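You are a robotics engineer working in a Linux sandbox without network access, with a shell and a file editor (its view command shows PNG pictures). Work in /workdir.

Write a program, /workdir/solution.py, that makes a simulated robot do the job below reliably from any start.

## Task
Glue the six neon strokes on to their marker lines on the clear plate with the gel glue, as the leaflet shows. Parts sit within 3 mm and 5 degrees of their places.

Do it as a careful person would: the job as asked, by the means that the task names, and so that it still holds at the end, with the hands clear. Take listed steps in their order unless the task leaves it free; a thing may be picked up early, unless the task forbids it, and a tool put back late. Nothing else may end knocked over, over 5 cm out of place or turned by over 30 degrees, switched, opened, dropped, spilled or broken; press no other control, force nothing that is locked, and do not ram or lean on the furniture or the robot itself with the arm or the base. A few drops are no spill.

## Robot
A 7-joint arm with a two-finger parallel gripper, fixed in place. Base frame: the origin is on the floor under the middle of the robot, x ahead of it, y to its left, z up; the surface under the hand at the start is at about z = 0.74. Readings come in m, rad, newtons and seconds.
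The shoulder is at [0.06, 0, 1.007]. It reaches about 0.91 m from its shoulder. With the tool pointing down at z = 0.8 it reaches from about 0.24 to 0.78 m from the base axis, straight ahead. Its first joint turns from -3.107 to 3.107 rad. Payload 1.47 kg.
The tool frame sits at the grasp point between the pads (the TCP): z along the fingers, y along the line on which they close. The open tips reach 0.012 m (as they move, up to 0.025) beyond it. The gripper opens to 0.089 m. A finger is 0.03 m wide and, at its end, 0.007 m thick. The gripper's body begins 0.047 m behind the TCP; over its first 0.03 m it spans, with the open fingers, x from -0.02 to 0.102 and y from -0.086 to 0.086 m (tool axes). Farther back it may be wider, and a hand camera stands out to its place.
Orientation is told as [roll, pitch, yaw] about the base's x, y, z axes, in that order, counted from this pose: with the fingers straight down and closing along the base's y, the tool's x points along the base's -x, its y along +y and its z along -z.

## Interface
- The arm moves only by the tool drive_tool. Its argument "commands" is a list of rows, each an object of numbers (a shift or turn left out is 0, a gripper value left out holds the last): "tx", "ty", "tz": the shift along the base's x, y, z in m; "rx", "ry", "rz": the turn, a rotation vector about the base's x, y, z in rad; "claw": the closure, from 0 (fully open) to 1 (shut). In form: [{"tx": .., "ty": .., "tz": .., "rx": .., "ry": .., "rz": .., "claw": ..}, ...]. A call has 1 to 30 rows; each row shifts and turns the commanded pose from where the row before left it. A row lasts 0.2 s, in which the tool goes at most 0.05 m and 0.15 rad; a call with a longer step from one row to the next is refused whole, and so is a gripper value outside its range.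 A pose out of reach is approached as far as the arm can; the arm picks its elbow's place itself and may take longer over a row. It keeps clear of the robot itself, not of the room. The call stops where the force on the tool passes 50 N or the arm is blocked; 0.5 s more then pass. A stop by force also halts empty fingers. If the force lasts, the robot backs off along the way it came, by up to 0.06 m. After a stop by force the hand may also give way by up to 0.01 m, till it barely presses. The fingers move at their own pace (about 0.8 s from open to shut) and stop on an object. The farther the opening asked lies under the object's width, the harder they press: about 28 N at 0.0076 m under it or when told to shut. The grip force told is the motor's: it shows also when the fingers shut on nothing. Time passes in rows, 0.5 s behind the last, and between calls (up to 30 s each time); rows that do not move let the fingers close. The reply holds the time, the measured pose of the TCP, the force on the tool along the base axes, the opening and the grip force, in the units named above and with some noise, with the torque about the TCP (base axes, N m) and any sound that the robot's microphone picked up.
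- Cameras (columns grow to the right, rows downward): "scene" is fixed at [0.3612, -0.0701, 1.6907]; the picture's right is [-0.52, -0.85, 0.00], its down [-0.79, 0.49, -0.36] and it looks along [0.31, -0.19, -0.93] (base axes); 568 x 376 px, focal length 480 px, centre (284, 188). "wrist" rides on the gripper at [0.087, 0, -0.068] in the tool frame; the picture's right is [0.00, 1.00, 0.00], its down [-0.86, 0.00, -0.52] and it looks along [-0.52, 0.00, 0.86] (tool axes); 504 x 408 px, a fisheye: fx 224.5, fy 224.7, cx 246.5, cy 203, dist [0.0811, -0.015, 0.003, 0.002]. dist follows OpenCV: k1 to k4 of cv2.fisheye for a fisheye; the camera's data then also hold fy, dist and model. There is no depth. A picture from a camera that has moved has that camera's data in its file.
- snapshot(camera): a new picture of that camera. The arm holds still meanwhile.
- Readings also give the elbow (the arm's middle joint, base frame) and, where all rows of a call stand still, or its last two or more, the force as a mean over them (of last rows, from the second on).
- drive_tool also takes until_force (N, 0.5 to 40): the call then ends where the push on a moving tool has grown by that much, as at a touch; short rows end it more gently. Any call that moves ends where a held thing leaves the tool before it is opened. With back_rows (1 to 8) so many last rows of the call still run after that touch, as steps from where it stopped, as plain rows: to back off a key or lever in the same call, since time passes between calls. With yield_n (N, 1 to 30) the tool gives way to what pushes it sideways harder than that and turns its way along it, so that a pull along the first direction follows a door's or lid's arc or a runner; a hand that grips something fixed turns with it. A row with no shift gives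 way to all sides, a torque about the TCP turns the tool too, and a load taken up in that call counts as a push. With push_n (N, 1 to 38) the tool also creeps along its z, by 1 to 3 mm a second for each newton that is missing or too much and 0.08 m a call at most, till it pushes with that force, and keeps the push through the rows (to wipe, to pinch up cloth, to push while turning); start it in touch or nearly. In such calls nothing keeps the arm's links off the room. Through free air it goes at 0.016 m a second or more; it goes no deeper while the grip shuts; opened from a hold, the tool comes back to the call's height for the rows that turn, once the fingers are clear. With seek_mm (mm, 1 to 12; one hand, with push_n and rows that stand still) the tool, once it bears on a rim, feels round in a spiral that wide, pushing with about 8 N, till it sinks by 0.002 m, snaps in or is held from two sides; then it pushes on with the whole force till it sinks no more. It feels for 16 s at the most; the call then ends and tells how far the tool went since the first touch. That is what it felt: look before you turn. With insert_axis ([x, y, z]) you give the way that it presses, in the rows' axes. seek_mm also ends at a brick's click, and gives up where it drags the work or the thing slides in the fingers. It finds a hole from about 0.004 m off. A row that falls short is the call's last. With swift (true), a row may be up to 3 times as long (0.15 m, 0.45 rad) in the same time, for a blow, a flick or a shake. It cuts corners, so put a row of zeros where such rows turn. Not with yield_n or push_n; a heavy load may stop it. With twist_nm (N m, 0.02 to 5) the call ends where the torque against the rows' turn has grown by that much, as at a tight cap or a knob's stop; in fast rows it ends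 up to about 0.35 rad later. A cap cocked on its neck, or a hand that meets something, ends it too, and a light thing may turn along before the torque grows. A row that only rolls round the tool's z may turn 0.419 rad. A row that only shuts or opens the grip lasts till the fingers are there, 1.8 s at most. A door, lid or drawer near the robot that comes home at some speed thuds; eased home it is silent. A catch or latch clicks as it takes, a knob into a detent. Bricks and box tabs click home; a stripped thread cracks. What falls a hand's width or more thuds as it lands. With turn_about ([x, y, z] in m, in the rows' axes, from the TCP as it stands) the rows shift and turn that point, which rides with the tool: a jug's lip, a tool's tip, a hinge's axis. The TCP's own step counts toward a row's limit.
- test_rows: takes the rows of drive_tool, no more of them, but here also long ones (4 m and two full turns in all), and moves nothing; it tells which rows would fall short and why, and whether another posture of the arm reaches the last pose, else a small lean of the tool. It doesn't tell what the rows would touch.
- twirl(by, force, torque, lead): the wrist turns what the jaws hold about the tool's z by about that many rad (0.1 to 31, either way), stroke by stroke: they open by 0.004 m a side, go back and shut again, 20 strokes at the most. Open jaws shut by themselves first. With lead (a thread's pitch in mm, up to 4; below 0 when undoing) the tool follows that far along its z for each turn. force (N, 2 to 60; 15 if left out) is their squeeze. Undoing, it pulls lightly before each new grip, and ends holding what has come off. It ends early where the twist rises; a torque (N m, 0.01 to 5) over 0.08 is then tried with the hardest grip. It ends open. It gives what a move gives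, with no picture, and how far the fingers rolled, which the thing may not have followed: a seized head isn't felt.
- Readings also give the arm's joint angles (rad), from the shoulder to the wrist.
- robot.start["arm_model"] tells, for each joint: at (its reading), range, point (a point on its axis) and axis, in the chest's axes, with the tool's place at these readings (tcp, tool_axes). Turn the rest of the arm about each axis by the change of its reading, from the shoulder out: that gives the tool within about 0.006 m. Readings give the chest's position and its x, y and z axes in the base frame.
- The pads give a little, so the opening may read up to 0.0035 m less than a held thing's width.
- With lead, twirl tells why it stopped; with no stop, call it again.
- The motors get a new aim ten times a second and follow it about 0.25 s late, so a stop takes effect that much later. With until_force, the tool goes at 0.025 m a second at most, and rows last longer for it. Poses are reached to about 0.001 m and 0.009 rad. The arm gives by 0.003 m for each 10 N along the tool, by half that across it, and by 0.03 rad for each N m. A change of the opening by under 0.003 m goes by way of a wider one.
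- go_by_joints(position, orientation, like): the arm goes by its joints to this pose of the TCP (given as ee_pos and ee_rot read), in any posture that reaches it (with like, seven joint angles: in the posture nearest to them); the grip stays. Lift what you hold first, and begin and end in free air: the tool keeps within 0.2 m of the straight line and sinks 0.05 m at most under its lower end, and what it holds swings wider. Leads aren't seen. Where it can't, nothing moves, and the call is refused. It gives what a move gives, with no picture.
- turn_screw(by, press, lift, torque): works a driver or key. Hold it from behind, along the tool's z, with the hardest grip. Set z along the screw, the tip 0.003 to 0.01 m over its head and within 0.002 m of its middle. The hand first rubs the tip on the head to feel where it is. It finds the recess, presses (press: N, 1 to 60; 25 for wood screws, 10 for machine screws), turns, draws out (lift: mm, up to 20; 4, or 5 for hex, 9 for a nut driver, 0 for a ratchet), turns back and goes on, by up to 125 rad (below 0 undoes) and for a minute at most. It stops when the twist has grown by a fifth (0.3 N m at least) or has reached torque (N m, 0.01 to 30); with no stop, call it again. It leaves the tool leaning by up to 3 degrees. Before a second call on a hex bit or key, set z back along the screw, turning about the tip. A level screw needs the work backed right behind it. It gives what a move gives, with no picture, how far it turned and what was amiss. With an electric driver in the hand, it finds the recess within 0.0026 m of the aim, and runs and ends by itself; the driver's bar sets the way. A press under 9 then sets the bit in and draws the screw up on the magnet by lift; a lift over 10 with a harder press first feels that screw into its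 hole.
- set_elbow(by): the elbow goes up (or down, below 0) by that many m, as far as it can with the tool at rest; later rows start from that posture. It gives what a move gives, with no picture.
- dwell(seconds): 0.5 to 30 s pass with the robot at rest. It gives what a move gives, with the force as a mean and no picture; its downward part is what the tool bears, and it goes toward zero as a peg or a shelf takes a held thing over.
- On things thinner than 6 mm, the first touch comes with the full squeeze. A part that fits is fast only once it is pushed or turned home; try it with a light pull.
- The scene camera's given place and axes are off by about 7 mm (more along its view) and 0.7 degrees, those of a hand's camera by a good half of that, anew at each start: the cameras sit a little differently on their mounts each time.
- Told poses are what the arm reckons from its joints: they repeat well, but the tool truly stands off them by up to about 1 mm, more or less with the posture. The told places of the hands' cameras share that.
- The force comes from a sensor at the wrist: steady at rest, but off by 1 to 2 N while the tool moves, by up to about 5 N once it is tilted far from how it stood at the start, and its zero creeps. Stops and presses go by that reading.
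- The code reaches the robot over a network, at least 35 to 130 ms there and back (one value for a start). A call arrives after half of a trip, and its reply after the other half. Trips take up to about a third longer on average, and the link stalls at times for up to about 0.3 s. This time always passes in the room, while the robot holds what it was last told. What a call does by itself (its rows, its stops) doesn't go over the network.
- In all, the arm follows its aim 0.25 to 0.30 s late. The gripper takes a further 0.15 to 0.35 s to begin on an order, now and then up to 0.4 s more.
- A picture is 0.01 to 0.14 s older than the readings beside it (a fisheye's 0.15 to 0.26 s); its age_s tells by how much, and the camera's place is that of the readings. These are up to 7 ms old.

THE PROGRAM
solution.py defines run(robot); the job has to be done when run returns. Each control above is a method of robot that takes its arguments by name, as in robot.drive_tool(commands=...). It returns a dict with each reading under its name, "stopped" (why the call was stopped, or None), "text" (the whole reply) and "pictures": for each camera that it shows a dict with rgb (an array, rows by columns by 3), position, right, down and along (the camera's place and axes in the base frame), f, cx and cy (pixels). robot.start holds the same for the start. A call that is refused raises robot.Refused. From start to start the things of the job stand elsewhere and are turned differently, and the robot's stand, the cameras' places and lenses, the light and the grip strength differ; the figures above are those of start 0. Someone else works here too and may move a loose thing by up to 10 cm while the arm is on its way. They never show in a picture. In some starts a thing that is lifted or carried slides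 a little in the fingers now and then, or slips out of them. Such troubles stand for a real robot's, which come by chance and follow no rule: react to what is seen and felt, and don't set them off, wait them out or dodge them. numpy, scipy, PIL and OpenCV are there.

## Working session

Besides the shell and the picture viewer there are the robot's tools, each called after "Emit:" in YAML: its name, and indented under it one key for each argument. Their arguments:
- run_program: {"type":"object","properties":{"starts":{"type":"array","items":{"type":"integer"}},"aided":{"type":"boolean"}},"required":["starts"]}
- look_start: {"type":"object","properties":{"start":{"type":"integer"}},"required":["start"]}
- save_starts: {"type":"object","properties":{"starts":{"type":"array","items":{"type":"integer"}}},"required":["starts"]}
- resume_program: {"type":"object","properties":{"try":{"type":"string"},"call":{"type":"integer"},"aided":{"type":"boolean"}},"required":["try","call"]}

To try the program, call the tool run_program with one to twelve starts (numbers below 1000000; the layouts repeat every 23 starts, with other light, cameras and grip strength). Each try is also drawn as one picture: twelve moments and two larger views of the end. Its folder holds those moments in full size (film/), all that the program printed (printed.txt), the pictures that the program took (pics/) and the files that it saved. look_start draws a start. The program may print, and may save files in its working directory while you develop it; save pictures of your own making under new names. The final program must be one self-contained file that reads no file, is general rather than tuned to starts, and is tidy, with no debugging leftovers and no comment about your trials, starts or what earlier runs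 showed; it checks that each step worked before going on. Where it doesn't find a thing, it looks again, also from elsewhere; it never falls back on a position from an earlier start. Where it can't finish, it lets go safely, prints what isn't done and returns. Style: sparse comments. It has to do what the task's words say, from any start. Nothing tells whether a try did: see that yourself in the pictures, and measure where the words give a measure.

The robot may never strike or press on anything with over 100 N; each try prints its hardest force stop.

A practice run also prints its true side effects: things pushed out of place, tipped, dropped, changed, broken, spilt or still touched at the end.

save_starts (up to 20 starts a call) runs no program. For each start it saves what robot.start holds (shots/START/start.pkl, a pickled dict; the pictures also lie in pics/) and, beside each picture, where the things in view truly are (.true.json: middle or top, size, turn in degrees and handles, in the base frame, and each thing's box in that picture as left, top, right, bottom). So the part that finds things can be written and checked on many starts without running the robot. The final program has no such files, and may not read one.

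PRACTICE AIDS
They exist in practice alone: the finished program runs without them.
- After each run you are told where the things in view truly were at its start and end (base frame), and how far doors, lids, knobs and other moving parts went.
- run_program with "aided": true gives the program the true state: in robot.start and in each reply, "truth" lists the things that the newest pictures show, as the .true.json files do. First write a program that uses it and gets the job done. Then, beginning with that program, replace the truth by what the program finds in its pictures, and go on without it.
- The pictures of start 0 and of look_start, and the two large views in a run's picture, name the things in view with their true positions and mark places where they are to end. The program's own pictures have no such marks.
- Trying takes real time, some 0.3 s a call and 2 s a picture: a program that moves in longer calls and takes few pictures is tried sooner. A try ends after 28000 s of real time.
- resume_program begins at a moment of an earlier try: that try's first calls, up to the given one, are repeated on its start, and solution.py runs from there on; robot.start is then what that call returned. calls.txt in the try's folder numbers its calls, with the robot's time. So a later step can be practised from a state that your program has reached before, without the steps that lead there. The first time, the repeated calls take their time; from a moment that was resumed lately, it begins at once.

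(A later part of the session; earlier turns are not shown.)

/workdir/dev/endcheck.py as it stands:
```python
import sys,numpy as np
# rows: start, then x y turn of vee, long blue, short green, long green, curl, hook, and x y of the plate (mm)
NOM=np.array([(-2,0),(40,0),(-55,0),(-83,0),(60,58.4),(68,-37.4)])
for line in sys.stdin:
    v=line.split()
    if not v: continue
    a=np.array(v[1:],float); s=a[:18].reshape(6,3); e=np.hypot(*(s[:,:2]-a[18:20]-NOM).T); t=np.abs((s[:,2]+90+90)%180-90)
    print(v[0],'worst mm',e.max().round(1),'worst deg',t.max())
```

View /workdir/runs/061_start302/film.png

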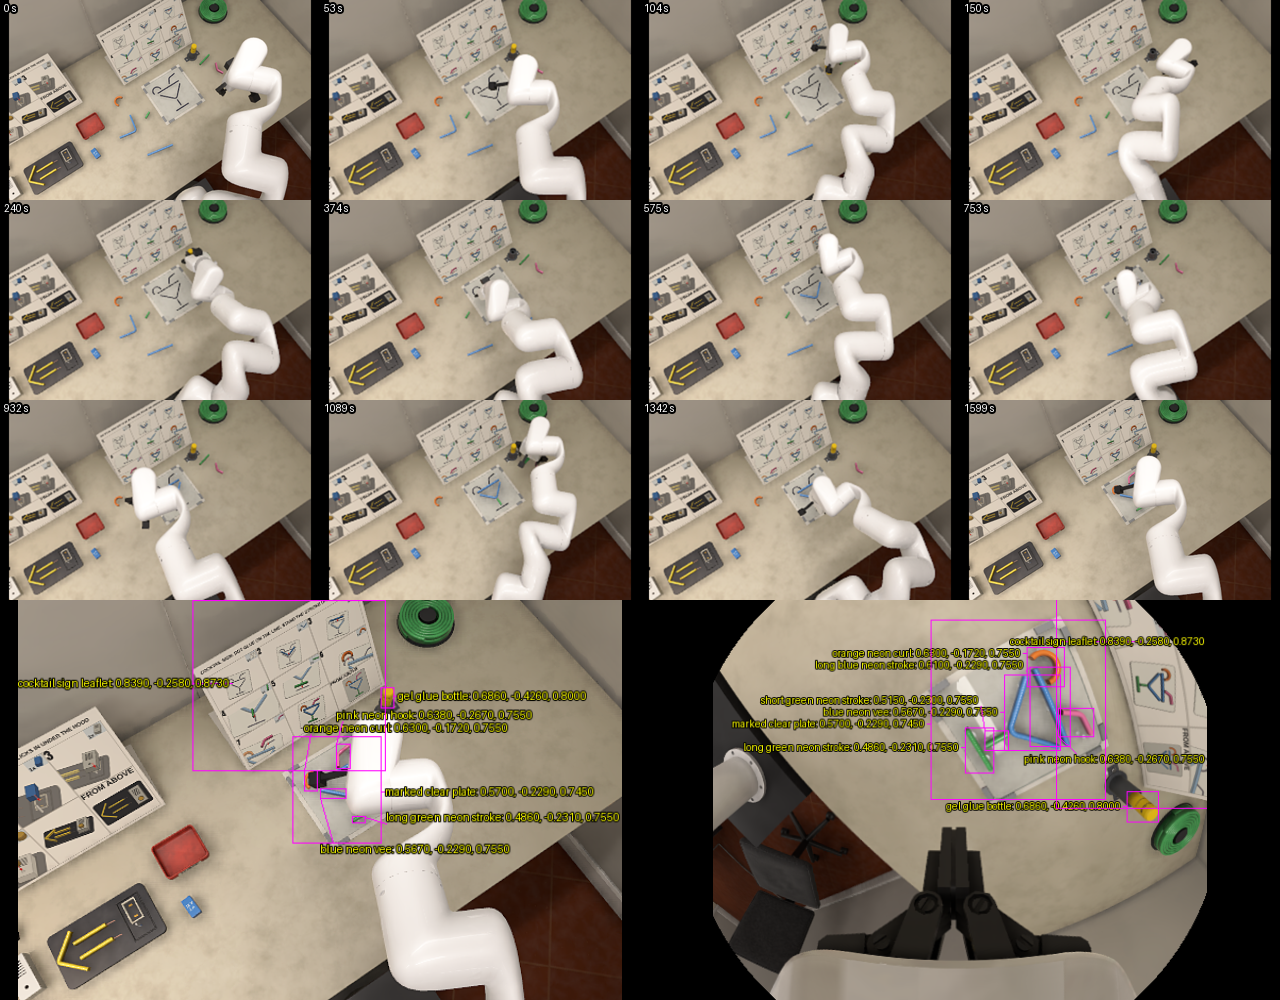

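Emit:
run_program:
  starts: [312,313,314,315,316,317,318,319,320,321,322]

```text
start 312: the program ran to its end; ended at 912 s after 631 calls; force stops 0; side effects: none; picture: runs/062_start312/film.png
truly, at the start (base frame, m): blue neon vee middle [0.502, 0.131, 0.748], turned -166.0 degrees; long blue neon stroke middle [0.334, -0.067, 0.748], turned 22.0 degrees; short green neon stroke middle [0.727, -0.283, 0.748], turned -148.0 degrees; long green neon stroke middle [0.499, -0.398, 0.748], turned 27.0 degrees; orange neon curl middle [0.59, -0.015, 0.748], turned -38.0 degrees; pink neon hook middle [0.371, -0.22, 0.748], turned -85.0 degrees; new module middle [0.52, 0.275, 0.749], turned -84.0 degrees; scrap tray middle [0.645, 0.235, 0.752], turned -90.0 degrees; marked clear plate middle [0.57, -0.18, 0.745], turned -90.0 degrees
truly, at the end (base frame, m): blue neon vee middle [0.567, -0.18, 0.755], turned -90.0 degrees; long blue neon stroke middle [0.61, -0.179, 0.755], turned 90.0 degrees; short green neon stroke middle [0.514, -0.179, 0.756], turned -90.0 degrees; long green neon stroke middle [0.487, -0.18, 0.755], turned 90.0 degrees; orange neon curl middle [0.628, -0.121, 0.755], turned -91.0 degrees; pink neon hook middle [0.638, -0.217, 0.755], turned -90.0 degrees; marked clear plate middle [0.57, -0.179, 0.745], turned -90.0 degrees; gel glue bottle middle [0.685, -0.375, 0.8], turned -64.0 degrees; cocktail sign leaflet middle [0.869, -0.18, 0.873], turned -90.0 degrees
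the orange curl has slid in the fingers; trying again
the arm did not get there (stopped in row 10: the held thing left the tool; the commanded pose is now the measured one); trying again
the arm did not get there (stopped in row 11: the held thing left the tool; the commanded pose is now the measured one); trying again

start 313: the program ran to its end; ended at 697 s after 456 calls; force stops 0; side effects: none; picture: runs/062_start313/film.png
truly, at the start (base frame, m): blue neon vee middle [0.407, 0.291, 0.748], turned 88.0 degrees; long blue neon stroke middle [0.398, 0.042, 0.748], turned 82.0 degrees; short green neon stroke middle [0.707, -0.201, 0.748], turned -97.0 degrees; long green neon stroke middle [0.365, -0.069, 0.748], turned -159.0 degrees; orange neon curl middle [0.626, 0.303, 0.748], turned -160.0 degrees; pink neon hook middle [0.473, -0.101, 0.748], turned -157.0 degrees; new module middle [0.52, 0.525, 0.749], turned -84.0 degrees
truly, at the end (base frame, m): blue neon vee middle [0.568, 0.07, 0.755], turned -90.0 degrees; long blue neon stroke middle [0.61, 0.07, 0.755], turned 90.0 degrees; short green neon stroke middle [0.515, 0.07, 0.756], turned -90.0 degrees; long green neon stroke middle [0.487, 0.07, 0.755], turned -90.0 degrees; orange neon curl middle [0.63, 0.128, 0.755], turned -90.0 degrees; pink neon hook middle [0.638, 0.033, 0.755], turned -90.0 degrees; marked clear plate middle [0.57, 0.07, 0.745], turned -90.0 degrees; gel glue bottle middle [0.686, -0.125, 0.8], turned -89.0 degrees; cocktail sign leaflet middle [0.839, 0.055, 0.873], turned -95.0 degrees
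the fingers did not close on the blue vee; trying again

start 314: the program ran to its end; ended at 1296 s after 895 calls; force stops 0; side effects: none; picture: runs/062_start314/film.png
truly, at the start (base frame, m): blue neon vee middle [0.58, 0.011, 0.748], turned -151.0 degrees; long blue neon stroke middle [0.472, -0.031, 0.748], turned 89.0 degrees; short green neon stroke middle [0.387, -0.46, 0.748], turned 60.0 degrees; long green neon stroke middle [0.424, -0.327, 0.748], turned -54.0 degrees; orange neon curl middle [0.71, -0.057, 0.748], turned -55.0 degrees; pink neon hook middle [0.589, -0.487, 0.748], turned 115.0 degrees; marked clear plate middle [0.57, -0.23, 0.745], turned -90.0 degrees
truly, at the end (base frame, m): blue neon vee middle [0.568, -0.23, 0.756], turned -90.0 degrees; long blue neon stroke middle [0.61, -0.23, 0.756], turned 90.0 degrees; short green neon stroke middle [0.515, -0.229, 0.755], turned 90.0 degrees; long green neon stroke middle [0.487, -0.228, 0.755], turned -90.0 degrees; orange neon curl middle [0.629, -0.172, 0.755], turned -89.0 degrees; pink neon hook middle [0.637, -0.267, 0.756], turned -90.0 degrees; marked clear plate middle [0.57, -0.23, 0.745], turned -90.0 degrees; gel glue bottle middle [0.685, -0.426, 0.8], turned 154.0 degrees; cocktail sign leaflet middle [0.868, -0.238, 0.873], turned -89.0 degrees
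the arm did not get there (stopped in row 15: the held thing left the tool; the commanded pose is now the measured one); trying again
the glue bottle slipped out of the fingers; trying again
the arm did not get there (stopped in row 13: the held thing left the tool; the commanded pose is now the measured one); trying again
the arm did not get there (stopped in row 16: the held thing left the tool; the commanded pose is now the measured one); trying again
the arm did not get there (stopped in row 1: the held thing left the tool; the commanded pose is now the measured one); trying again

start 315: the program ran to its end; ended at 1215 s after 828 calls; force stops 0; side effects: none; picture: runs/062_start315/film.png
truly, at the start (base frame, m): blue neon vee middle [0.736, 0.151, 0.748], turned -158.0 degrees; long blue neon stroke middle [0.454, 0.142, 0.748], turned -1.0 degrees; short green neon stroke middle [0.439, -0.168, 0.748], turned -162.0 degrees; long green neon stroke middle [0.411, 0.006, 0.748], turned 150.0 degrees; orange neon curl middle [0.778, 0.044, 0.748], turned 73.0 degrees; pink neon hook middle [0.634, -0.392, 0.748], turned -124.0 degrees; marked clear plate middle [0.62, -0.08, 0.745], turned -90.0 degrees; gel glue bottle middle [0.735, -0.275, 0.8], turned -90.0 degrees
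truly, at the end (base frame, m): blue neon vee middle [0.618, -0.08, 0.756], turned -90.0 degrees; long blue neon stroke middle [0.66, -0.08, 0.755], turned -90.0 degrees; short green neon stroke middle [0.565, -0.08, 0.756], turned -90.0 degrees; long green neon stroke middle [0.537, -0.079, 0.756], turned 90.0 degrees; orange neon curl middle [0.679, -0.022, 0.755], turned -90.0 degrees; pink neon hook middle [0.688, -0.117, 0.755], turned -90.0 degrees; marked clear plate middle [0.62, -0.08, 0.745], turned -90.0 degrees; gel glue bottle middle [0.736, -0.275, 0.8], turned -67.0 degrees; cocktail sign leaflet middle [0.919, -0.08, 0.873], turned -90.0 degrees
the blue vee slipped out of the fingers; trying again
the arm did not get there (stopped in row 11: the held thing left the tool; the commanded pose is now the measured one); trying again
the fingers did not close on the long blue stroke; trying again
the arm did not get there (stopped in row 2: the held thing left the tool; the commanded pose is now the measured one); trying again

start 316: the program ran to its end; ended at 1094 s after 703 calls; force stops 0; side effects: none; picture: runs/062_start316/film.png
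truly, at the start (base frame, m): blue neon vee middle [0.531, 0.087, 0.748], turned 92.0 degrees; long blue neon stroke middle [0.398, 0.098, 0.748], turned 3.0 degrees; short green neon stroke middle [0.403, -0.115, 0.748], turned -160.0 degrees; long green neon stroke middle [0.722, -0.206, 0.748], turned -28.0 degrees; orange neon curl middle [0.726, 0.131, 0.748], turned 142.0 degrees; pink neon hook middle [0.573, -0.341, 0.748], turned 19.0 degrees; new module middle [0.52, 0.325, 0.749], turned -84.0 degrees; marked clear plate middle [0.57, -0.13, 0.745], turned -90.0 degrees; scrap tray middle [0.645, 0.285, 0.752], turned -90.0 degrees
truly, at the end (base frame, m): blue neon vee middle [0.568, -0.13, 0.755], turned -90.0 degrees; long blue neon stroke middle [0.611, -0.131, 0.755], turned -90.0 degrees; short green neon stroke middle [0.514, -0.129, 0.755], turned -90.0 degrees; long green neon stroke middle [0.487, -0.13, 0.755], turned 90.0 degrees; orange neon curl middle [0.63, -0.073, 0.755], turned -91.0 degrees; pink neon hook middle [0.639, -0.167, 0.756], turned -90.0 degrees; marked clear plate middle [0.571, -0.13, 0.745], turned -90.0 degrees; gel glue bottle middle [0.686, -0.326, 0.8], turned 52.0 degrees; cocktail sign leaflet middle [0.869, -0.13, 0.873], turned -90.0 degrees
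the arm did not get there (stopped in row 10: the held thing left the tool; the commanded pose is now the measured one); trying again
the arm did not get there (stopped in row 9: the held thing left the tool; the commanded pose is now the measured one); trying again

start 317: the program ran to its end; ended at 683 s after 433 calls; force stops 0; side effects: none; picture: runs/062_start317/film.png
truly, at the start (base frame, m): blue neon vee middle [0.65, 0.049, 0.748], turned -108.0 degrees; long blue neon stroke middle [0.469, 0.044, 0.748], turned -118.0 degrees; short green neon stroke middle [0.589, -0.379, 0.748], turned 125.0 degrees; long green neon stroke middle [0.474, -0.384, 0.748], turned -85.0 degrees; orange neon curl middle [0.755, -0.013, 0.748], turned 118.0 degrees; pink neon hook middle [0.666, -0.448, 0.748], turned 122.0 degrees; new module middle [0.57, 0.275, 0.749], turned -84.0 degrees; scrap tray middle [0.695, 0.235, 0.752], turned -90.0 degrees; arrow sign board middle [0.62, 0.465, 0.763], turned -90.0 degrees
truly, at the end (base frame, m): blue neon vee middle [0.617, -0.18, 0.755], turned -90.0 degrees; long blue neon stroke middle [0.66, -0.18, 0.755], turned -90.0 degrees; short green neon stroke middle [0.565, -0.179, 0.755], turned 90.0 degrees; long green neon stroke middle [0.536, -0.179, 0.755], turned -90.0 degrees; orange neon curl middle [0.68, -0.121, 0.756], turned -90.0 degrees; pink neon hook middle [0.688, -0.217, 0.755], turned -90.0 degrees; marked clear plate middle [0.62, -0.179, 0.745], turned -90.0 degrees; gel glue bottle middle [0.736, -0.375, 0.8], turned -90.0 degrees

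start 318: the program ran to its end; ended at 1087 s after 748 calls; force stops 0; side effects: none; picture: runs/062_start318/film.png
truly, at the start (base frame, m): blue neon vee middle [0.596, 0.108, 0.748], turned 22.0 degrees; long blue neon stroke middle [0.311, -0.08, 0.748], turned 101.0 degrees; short green neon stroke middle [0.561, -0.32, 0.748], turned 170.0 degrees; long green neon stroke middle [0.335, -0.286, 0.748], turned -49.0 degrees; orange neon curl middle [0.754, 0.116, 0.748], turned 170.0 degrees; pink neon hook middle [0.732, -0.111, 0.748], turned -95.0 degrees; new module middle [0.52, 0.325, 0.749], turned -84.0 degrees; scrap tray middle [0.645, 0.285, 0.752], turned -90.0 degrees
truly, at the end (base frame, m): blue neon vee middle [0.568, -0.13, 0.755], turned -90.0 degrees; long blue neon stroke middle [0.611, -0.13, 0.756], turned 90.0 degrees; short green neon stroke middle [0.515, -0.131, 0.755], turned -90.0 degrees; long green neon stroke middle [0.487, -0.13, 0.755], turned -90.0 degrees; orange neon curl middle [0.63, -0.073, 0.755], turned -90.0 degrees; pink neon hook middle [0.639, -0.167, 0.755], turned -90.0 degrees; marked clear plate middle [0.571, -0.13, 0.745], turned -90.0 degrees; gel glue bottle middle [0.686, -0.325, 0.8], turned -55.0 degrees; cocktail sign leaflet middle [0.871, -0.163, 0.873], turned -90.0 degrees
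the arm did not get there (stopped in row 7: the held thing left the tool; the commanded pose is now the measured one); trying again
the fingers did not close on the short green stroke; trying again
the arm did not get there (stopped in row 2: the held thing left the tool; the commanded pose is now the measured one); trying again

start 319: the program ran to its end; ended at 690 s after 420 calls; force stops 0; side effects: none; picture: runs/062_start319/film.png
truly, at the start (base frame, m): blue neon vee middle [0.631, 0.022, 0.748], turned 83.0 degrees; long blue neon stroke middle [0.724, 0.056, 0.748], turned -69.0 degrees; short green neon stroke middle [0.327, -0.438, 0.748], turned -1.0 degrees; long green neon stroke middle [0.609, -0.393, 0.748], turned -167.0 degrees; orange neon curl middle [0.534, -0.045, 0.748], turned -122.0 degrees; pink neon hook middle [0.529, -0.496, 0.748], turned 159.0 degrees; marked clear plate middle [0.57, -0.23, 0.745], turned -90.0 degrees; gel glue bottle middle [0.685, -0.425, 0.8], turned -90.0 degrees
truly, at the end (base frame, m): blue neon vee middle [0.568, -0.23, 0.755], turned -90.0 degrees; long blue neon stroke middle [0.612, -0.23, 0.755], turned -90.0 degrees; short green neon stroke middle [0.516, -0.23, 0.755], turned 90.0 degrees; long green neon stroke middle [0.487, -0.229, 0.755], turned -90.0 degrees; orange neon curl middle [0.63, -0.172, 0.755], turned -90.0 degrees; pink neon hook middle [0.639, -0.268, 0.755], turned -90.0 degrees; marked clear plate middle [0.571, -0.229, 0.745], turned -90.0 degrees; gel glue bottle middle [0.685, -0.424, 0.8], turned -90.0 degrees; cocktail sign leaflet middle [0.869, -0.23, 0.873], turned -90.0 degrees

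start 320: the program ran to its end; ended at 680 s after 450 calls; force stops 0; side effects: none; picture: runs/062_start320/film.png
truly, at the start (base frame, m): blue neon vee middle [0.579, 0.237, 0.748], turned -96.0 degrees; long blue neon stroke middle [0.45, 0.166, 0.748], turned 26.0 degrees; short green neon stroke middle [0.432, 0.041, 0.748], turned 39.0 degrees; long green neon stroke middle [0.569, -0.314, 0.748], turned -55.0 degrees; orange neon curl middle [0.782, 0.261, 0.748], turned 119.0 degrees; pink neon hook middle [0.476, -0.317, 0.748], turned 6.0 degrees; new module middle [0.52, 0.425, 0.749], turned -84.0 degrees; scrap tray middle [0.645, 0.385, 0.752], turned -90.0 degrees
truly, at the end (base frame, m): blue neon vee middle [0.569, -0.029, 0.755], turned -90.0 degrees; long blue neon stroke middle [0.611, -0.03, 0.755], turned -90.0 degrees; short green neon stroke middle [0.515, -0.029, 0.755], turned 90.0 degrees; long green neon stroke middle [0.487, -0.03, 0.755], turned -90.0 degrees; orange neon curl middle [0.629, 0.028, 0.756], turned -90.0 degrees; pink neon hook middle [0.638, -0.066, 0.755], turned -90.0 degrees; marked clear plate middle [0.57, -0.029, 0.745], turned -90.0 degrees; gel glue bottle middle [0.686, -0.224, 0.8], turned -89.0 degrees; cocktail sign leaflet middle [0.841, -0.087, 0.873], turned -90.0 degrees

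start 321: the program ran to its end; ended at 1012 s after 679 calls; force stops 0; side effects: none; picture: runs/062_start321/film.png
truly, at the start (base frame, m): blue neon vee middle [0.579, 0.155, 0.748], turned 165.0 degrees; long blue neon stroke middle [0.413, 0.058, 0.748], turned -26.0 degrees; short green neon stroke middle [0.516, -0.355, 0.748], turned 13.0 degrees; long green neon stroke middle [0.417, -0.296, 0.748], turned -159.0 degrees; orange neon curl middle [0.592, 0.05, 0.748], turned -37.0 degrees; pink neon hook middle [0.595, -0.357, 0.748], turned -111.0 degrees; marked clear plate middle [0.57, -0.13, 0.745], turned -90.0 degrees; gel glue bottle middle [0.685, -0.325, 0.8], turned -90.0 degrees
truly, at the end (base frame, m): blue neon vee middle [0.569, -0.129, 0.756], turned -90.0 degrees; long blue neon stroke middle [0.61, -0.13, 0.756], turned -90.0 degrees; short green neon stroke middle [0.516, -0.13, 0.755], turned 90.0 degrees; long green neon stroke middle [0.486, -0.131, 0.755], turned -90.0 degrees; orange neon curl middle [0.63, -0.072, 0.755], turned -91.0 degrees; pink neon hook middle [0.638, -0.168, 0.756], turned -90.0 degrees; marked clear plate middle [0.57, -0.13, 0.745], turned -90.0 degrees; gel glue bottle middle [0.685, -0.325, 0.8], turned -144.0 degrees; cocktail sign leaflet middle [0.838, -0.046, 0.873], turned -97.0 degrees
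the arm did not get there (stopped in row 2: the held thing left the tool; the commanded pose is now the measured one); trying again
the arm did not get there (stopped in row 1: the held thing left the tool; the commanded pose is now the measured one); trying again
the arm did not get there (stopped in row 9: the held thing left the tool; the commanded pose is now the measured one); trying again

start 322: the program ran to its end; ended at 833 s after 537 calls; force stops 0; side effects: none; picture: runs/062_start322/film.png
truly, at the start (base frame, m): blue neon vee middle [0.751, -0.003, 0.748], turned -22.0 degrees; long blue neon stroke middle [0.555, -0.016, 0.748], turned 54.0 degrees; short green neon stroke middle [0.632, -0.115, 0.748], turned 154.0 degrees; long green neon stroke middle [0.517, -0.435, 0.748], turned 108.0 degrees; orange neon curl middle [0.709, -0.112, 0.748], turned -132.0 degrees; pink neon hook middle [0.55, -0.613, 0.748], turned 150.0 degrees; marked clear plate middle [0.62, -0.28, 0.745], turned -90.0 degrees
truly, at the end (base frame, m): blue neon vee middle [0.617, -0.28, 0.755], turned -90.0 degrees; long blue neon stroke middle [0.66, -0.279, 0.756], turned 90.0 degrees; short green neon stroke middle [0.565, -0.279, 0.755], turned 91.0 degrees; long green neon stroke middle [0.536, -0.28, 0.755], turned 90.0 degrees; orange neon curl middle [0.68, -0.221, 0.755], turned -90.0 degrees; pink neon hook middle [0.687, -0.316, 0.755], turned -90.0 degrees; marked clear plate middle [0.619, -0.279, 0.745], turned -90.0 degrees; gel glue bottle middle [0.736, -0.476, 0.8], turned -91.0 degrees
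the fingers met something at the blue vee; trying again
```

```bash
cd /workdir; md5sum solution.py bak/final_061.py; python3 dev/endcheck.py <<'E'
312 567 -180 -90 610 -179 90 514 -179 -90 487 -180 90 628 -121 -91 638 -217 -90 570 -179
313 568 70 -90 610 70 90 515 70 -90 487 70 -90 630 128 -90 638 33 -90 570 70
314 568 -230 -90 610 -230 90 515 -229 90 487 -228 -90 629 -172 -89 637 -267 -90 570 -230
315 618 -80 -90 660 -80 -90 565 -80 -90 537 -79 90 679 -22 -90 688 -117 -90 620 -80
316 568 -130 -90 611 -131 -90 514 -129 -90 487 -130 90 630 -73 -91 639 -167 -90 571 -130
317 617 -180 -90 660 -180 -90 565 -179 90 536 -179 -90 680 -121 -90 688 -217 -90 620 -179
318 568 -130 -90 611 -130 90 515 -131 -90 487 -130 -90 630 -73 -90 639 -167 -90 571 -130
319 568 -230 -90 612 -230 -90 516 -230 90 487 -229 -90 630 -172 -90 639 -268 -90 571 -229
320 569 -29 -90 611 -30 -90 515 -29 90 487 -30 -90 629 28 -90 638 -66 -90 570 -29
321 569 -129 -90 610 -130 -90 516 -130 90 486 -131 -90 630 -72 -91 638 -168 -90 570 -130
322 617 -280 -90 660 -279 90 565 -279 91 536 -280 90 680 -221 -90 687 -316 -90 619 -279
E
echo "not done:"; grep -l "not done\|stopped:" runs/06[12]_*/printed.txt
for p in "left the tool\|slipped out" "has slid" "did not close\|met something"; do echo "$p: $(cat runs/06[12]_*/printed.txt | grep -c "$p") events in $(grep -l "$p" runs/06[12]_*/printed.txt | wc -l) tries"; done
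python3 - <<'P'
import glob,cv2,numpy as np
tiles=[]
for d in sorted(glob.glob('/workdir/runs/06[12]_*')):
    f=sorted(glob.glob(d+'/pics/*wrist*.png'))[-2]
    im=cv2.resize(cv2.imread(f)[70:400,60:440],(266,231)); cv2.putText(im,d[-3:],(4,18),0,.6,(0,0,255),2); tiles.append(im)
tiles.append(tiles[0]*0)
cv2.imwrite('/tmp/end.png',np.vstack([np.hstack(tiles[k:k+6]) for k in range(0,24,6)]))
P
```

```text
28e6d06864dcfc7769d65d0e34172afb  solution.py
28e6d06864dcfc7769d65d0e34172afb  bak/final_061.py
312 worst mm 2.0 worst deg 1.0
313 worst mm 0.4 worst deg 0.0
314 worst mm 2.0 worst deg 1.0
315 worst mm 1.1 worst deg 0.0
316 worst mm 2.2 worst deg 1.0
317 worst mm 1.4 worst deg 0.0
318 worst mm 1.7 worst deg 0.0
319 worst mm 1.7 worst deg 0.0
320 worst mm 1.7 worst deg 0.0
321 worst mm 1.4 worst deg 1.0
322 worst mm 1.1 worst deg 1.0
not done:
left the tool\|slipped out: 25 events in 9 tries
has slid: 3 events in 2 tries
did not close\|met something: 9 events in 9 tries
```

View /tmp/end.png

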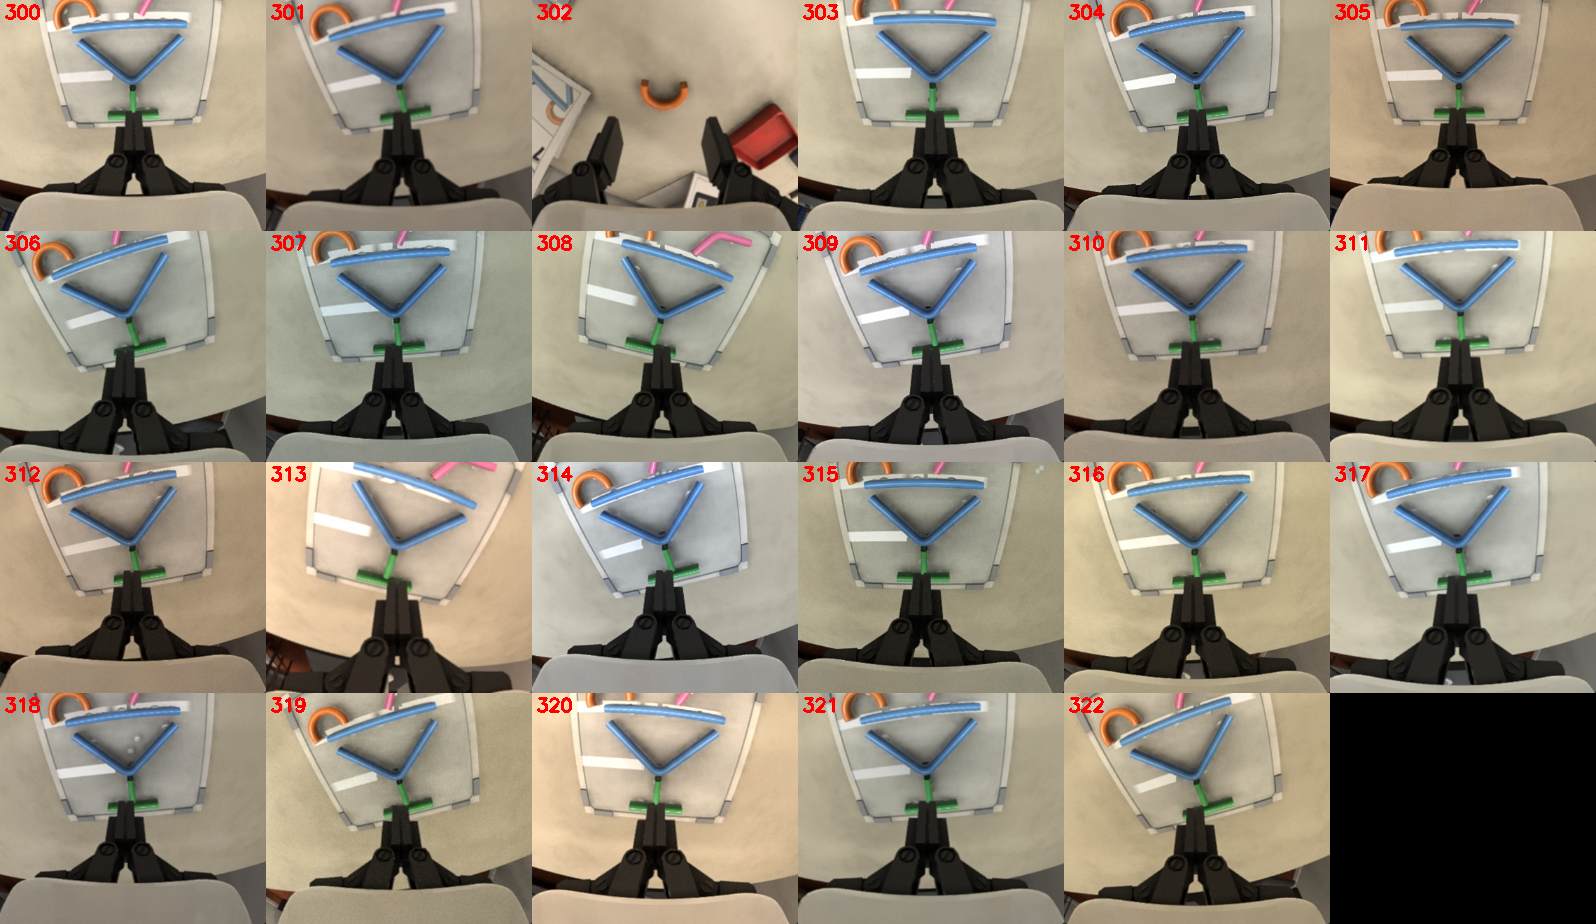

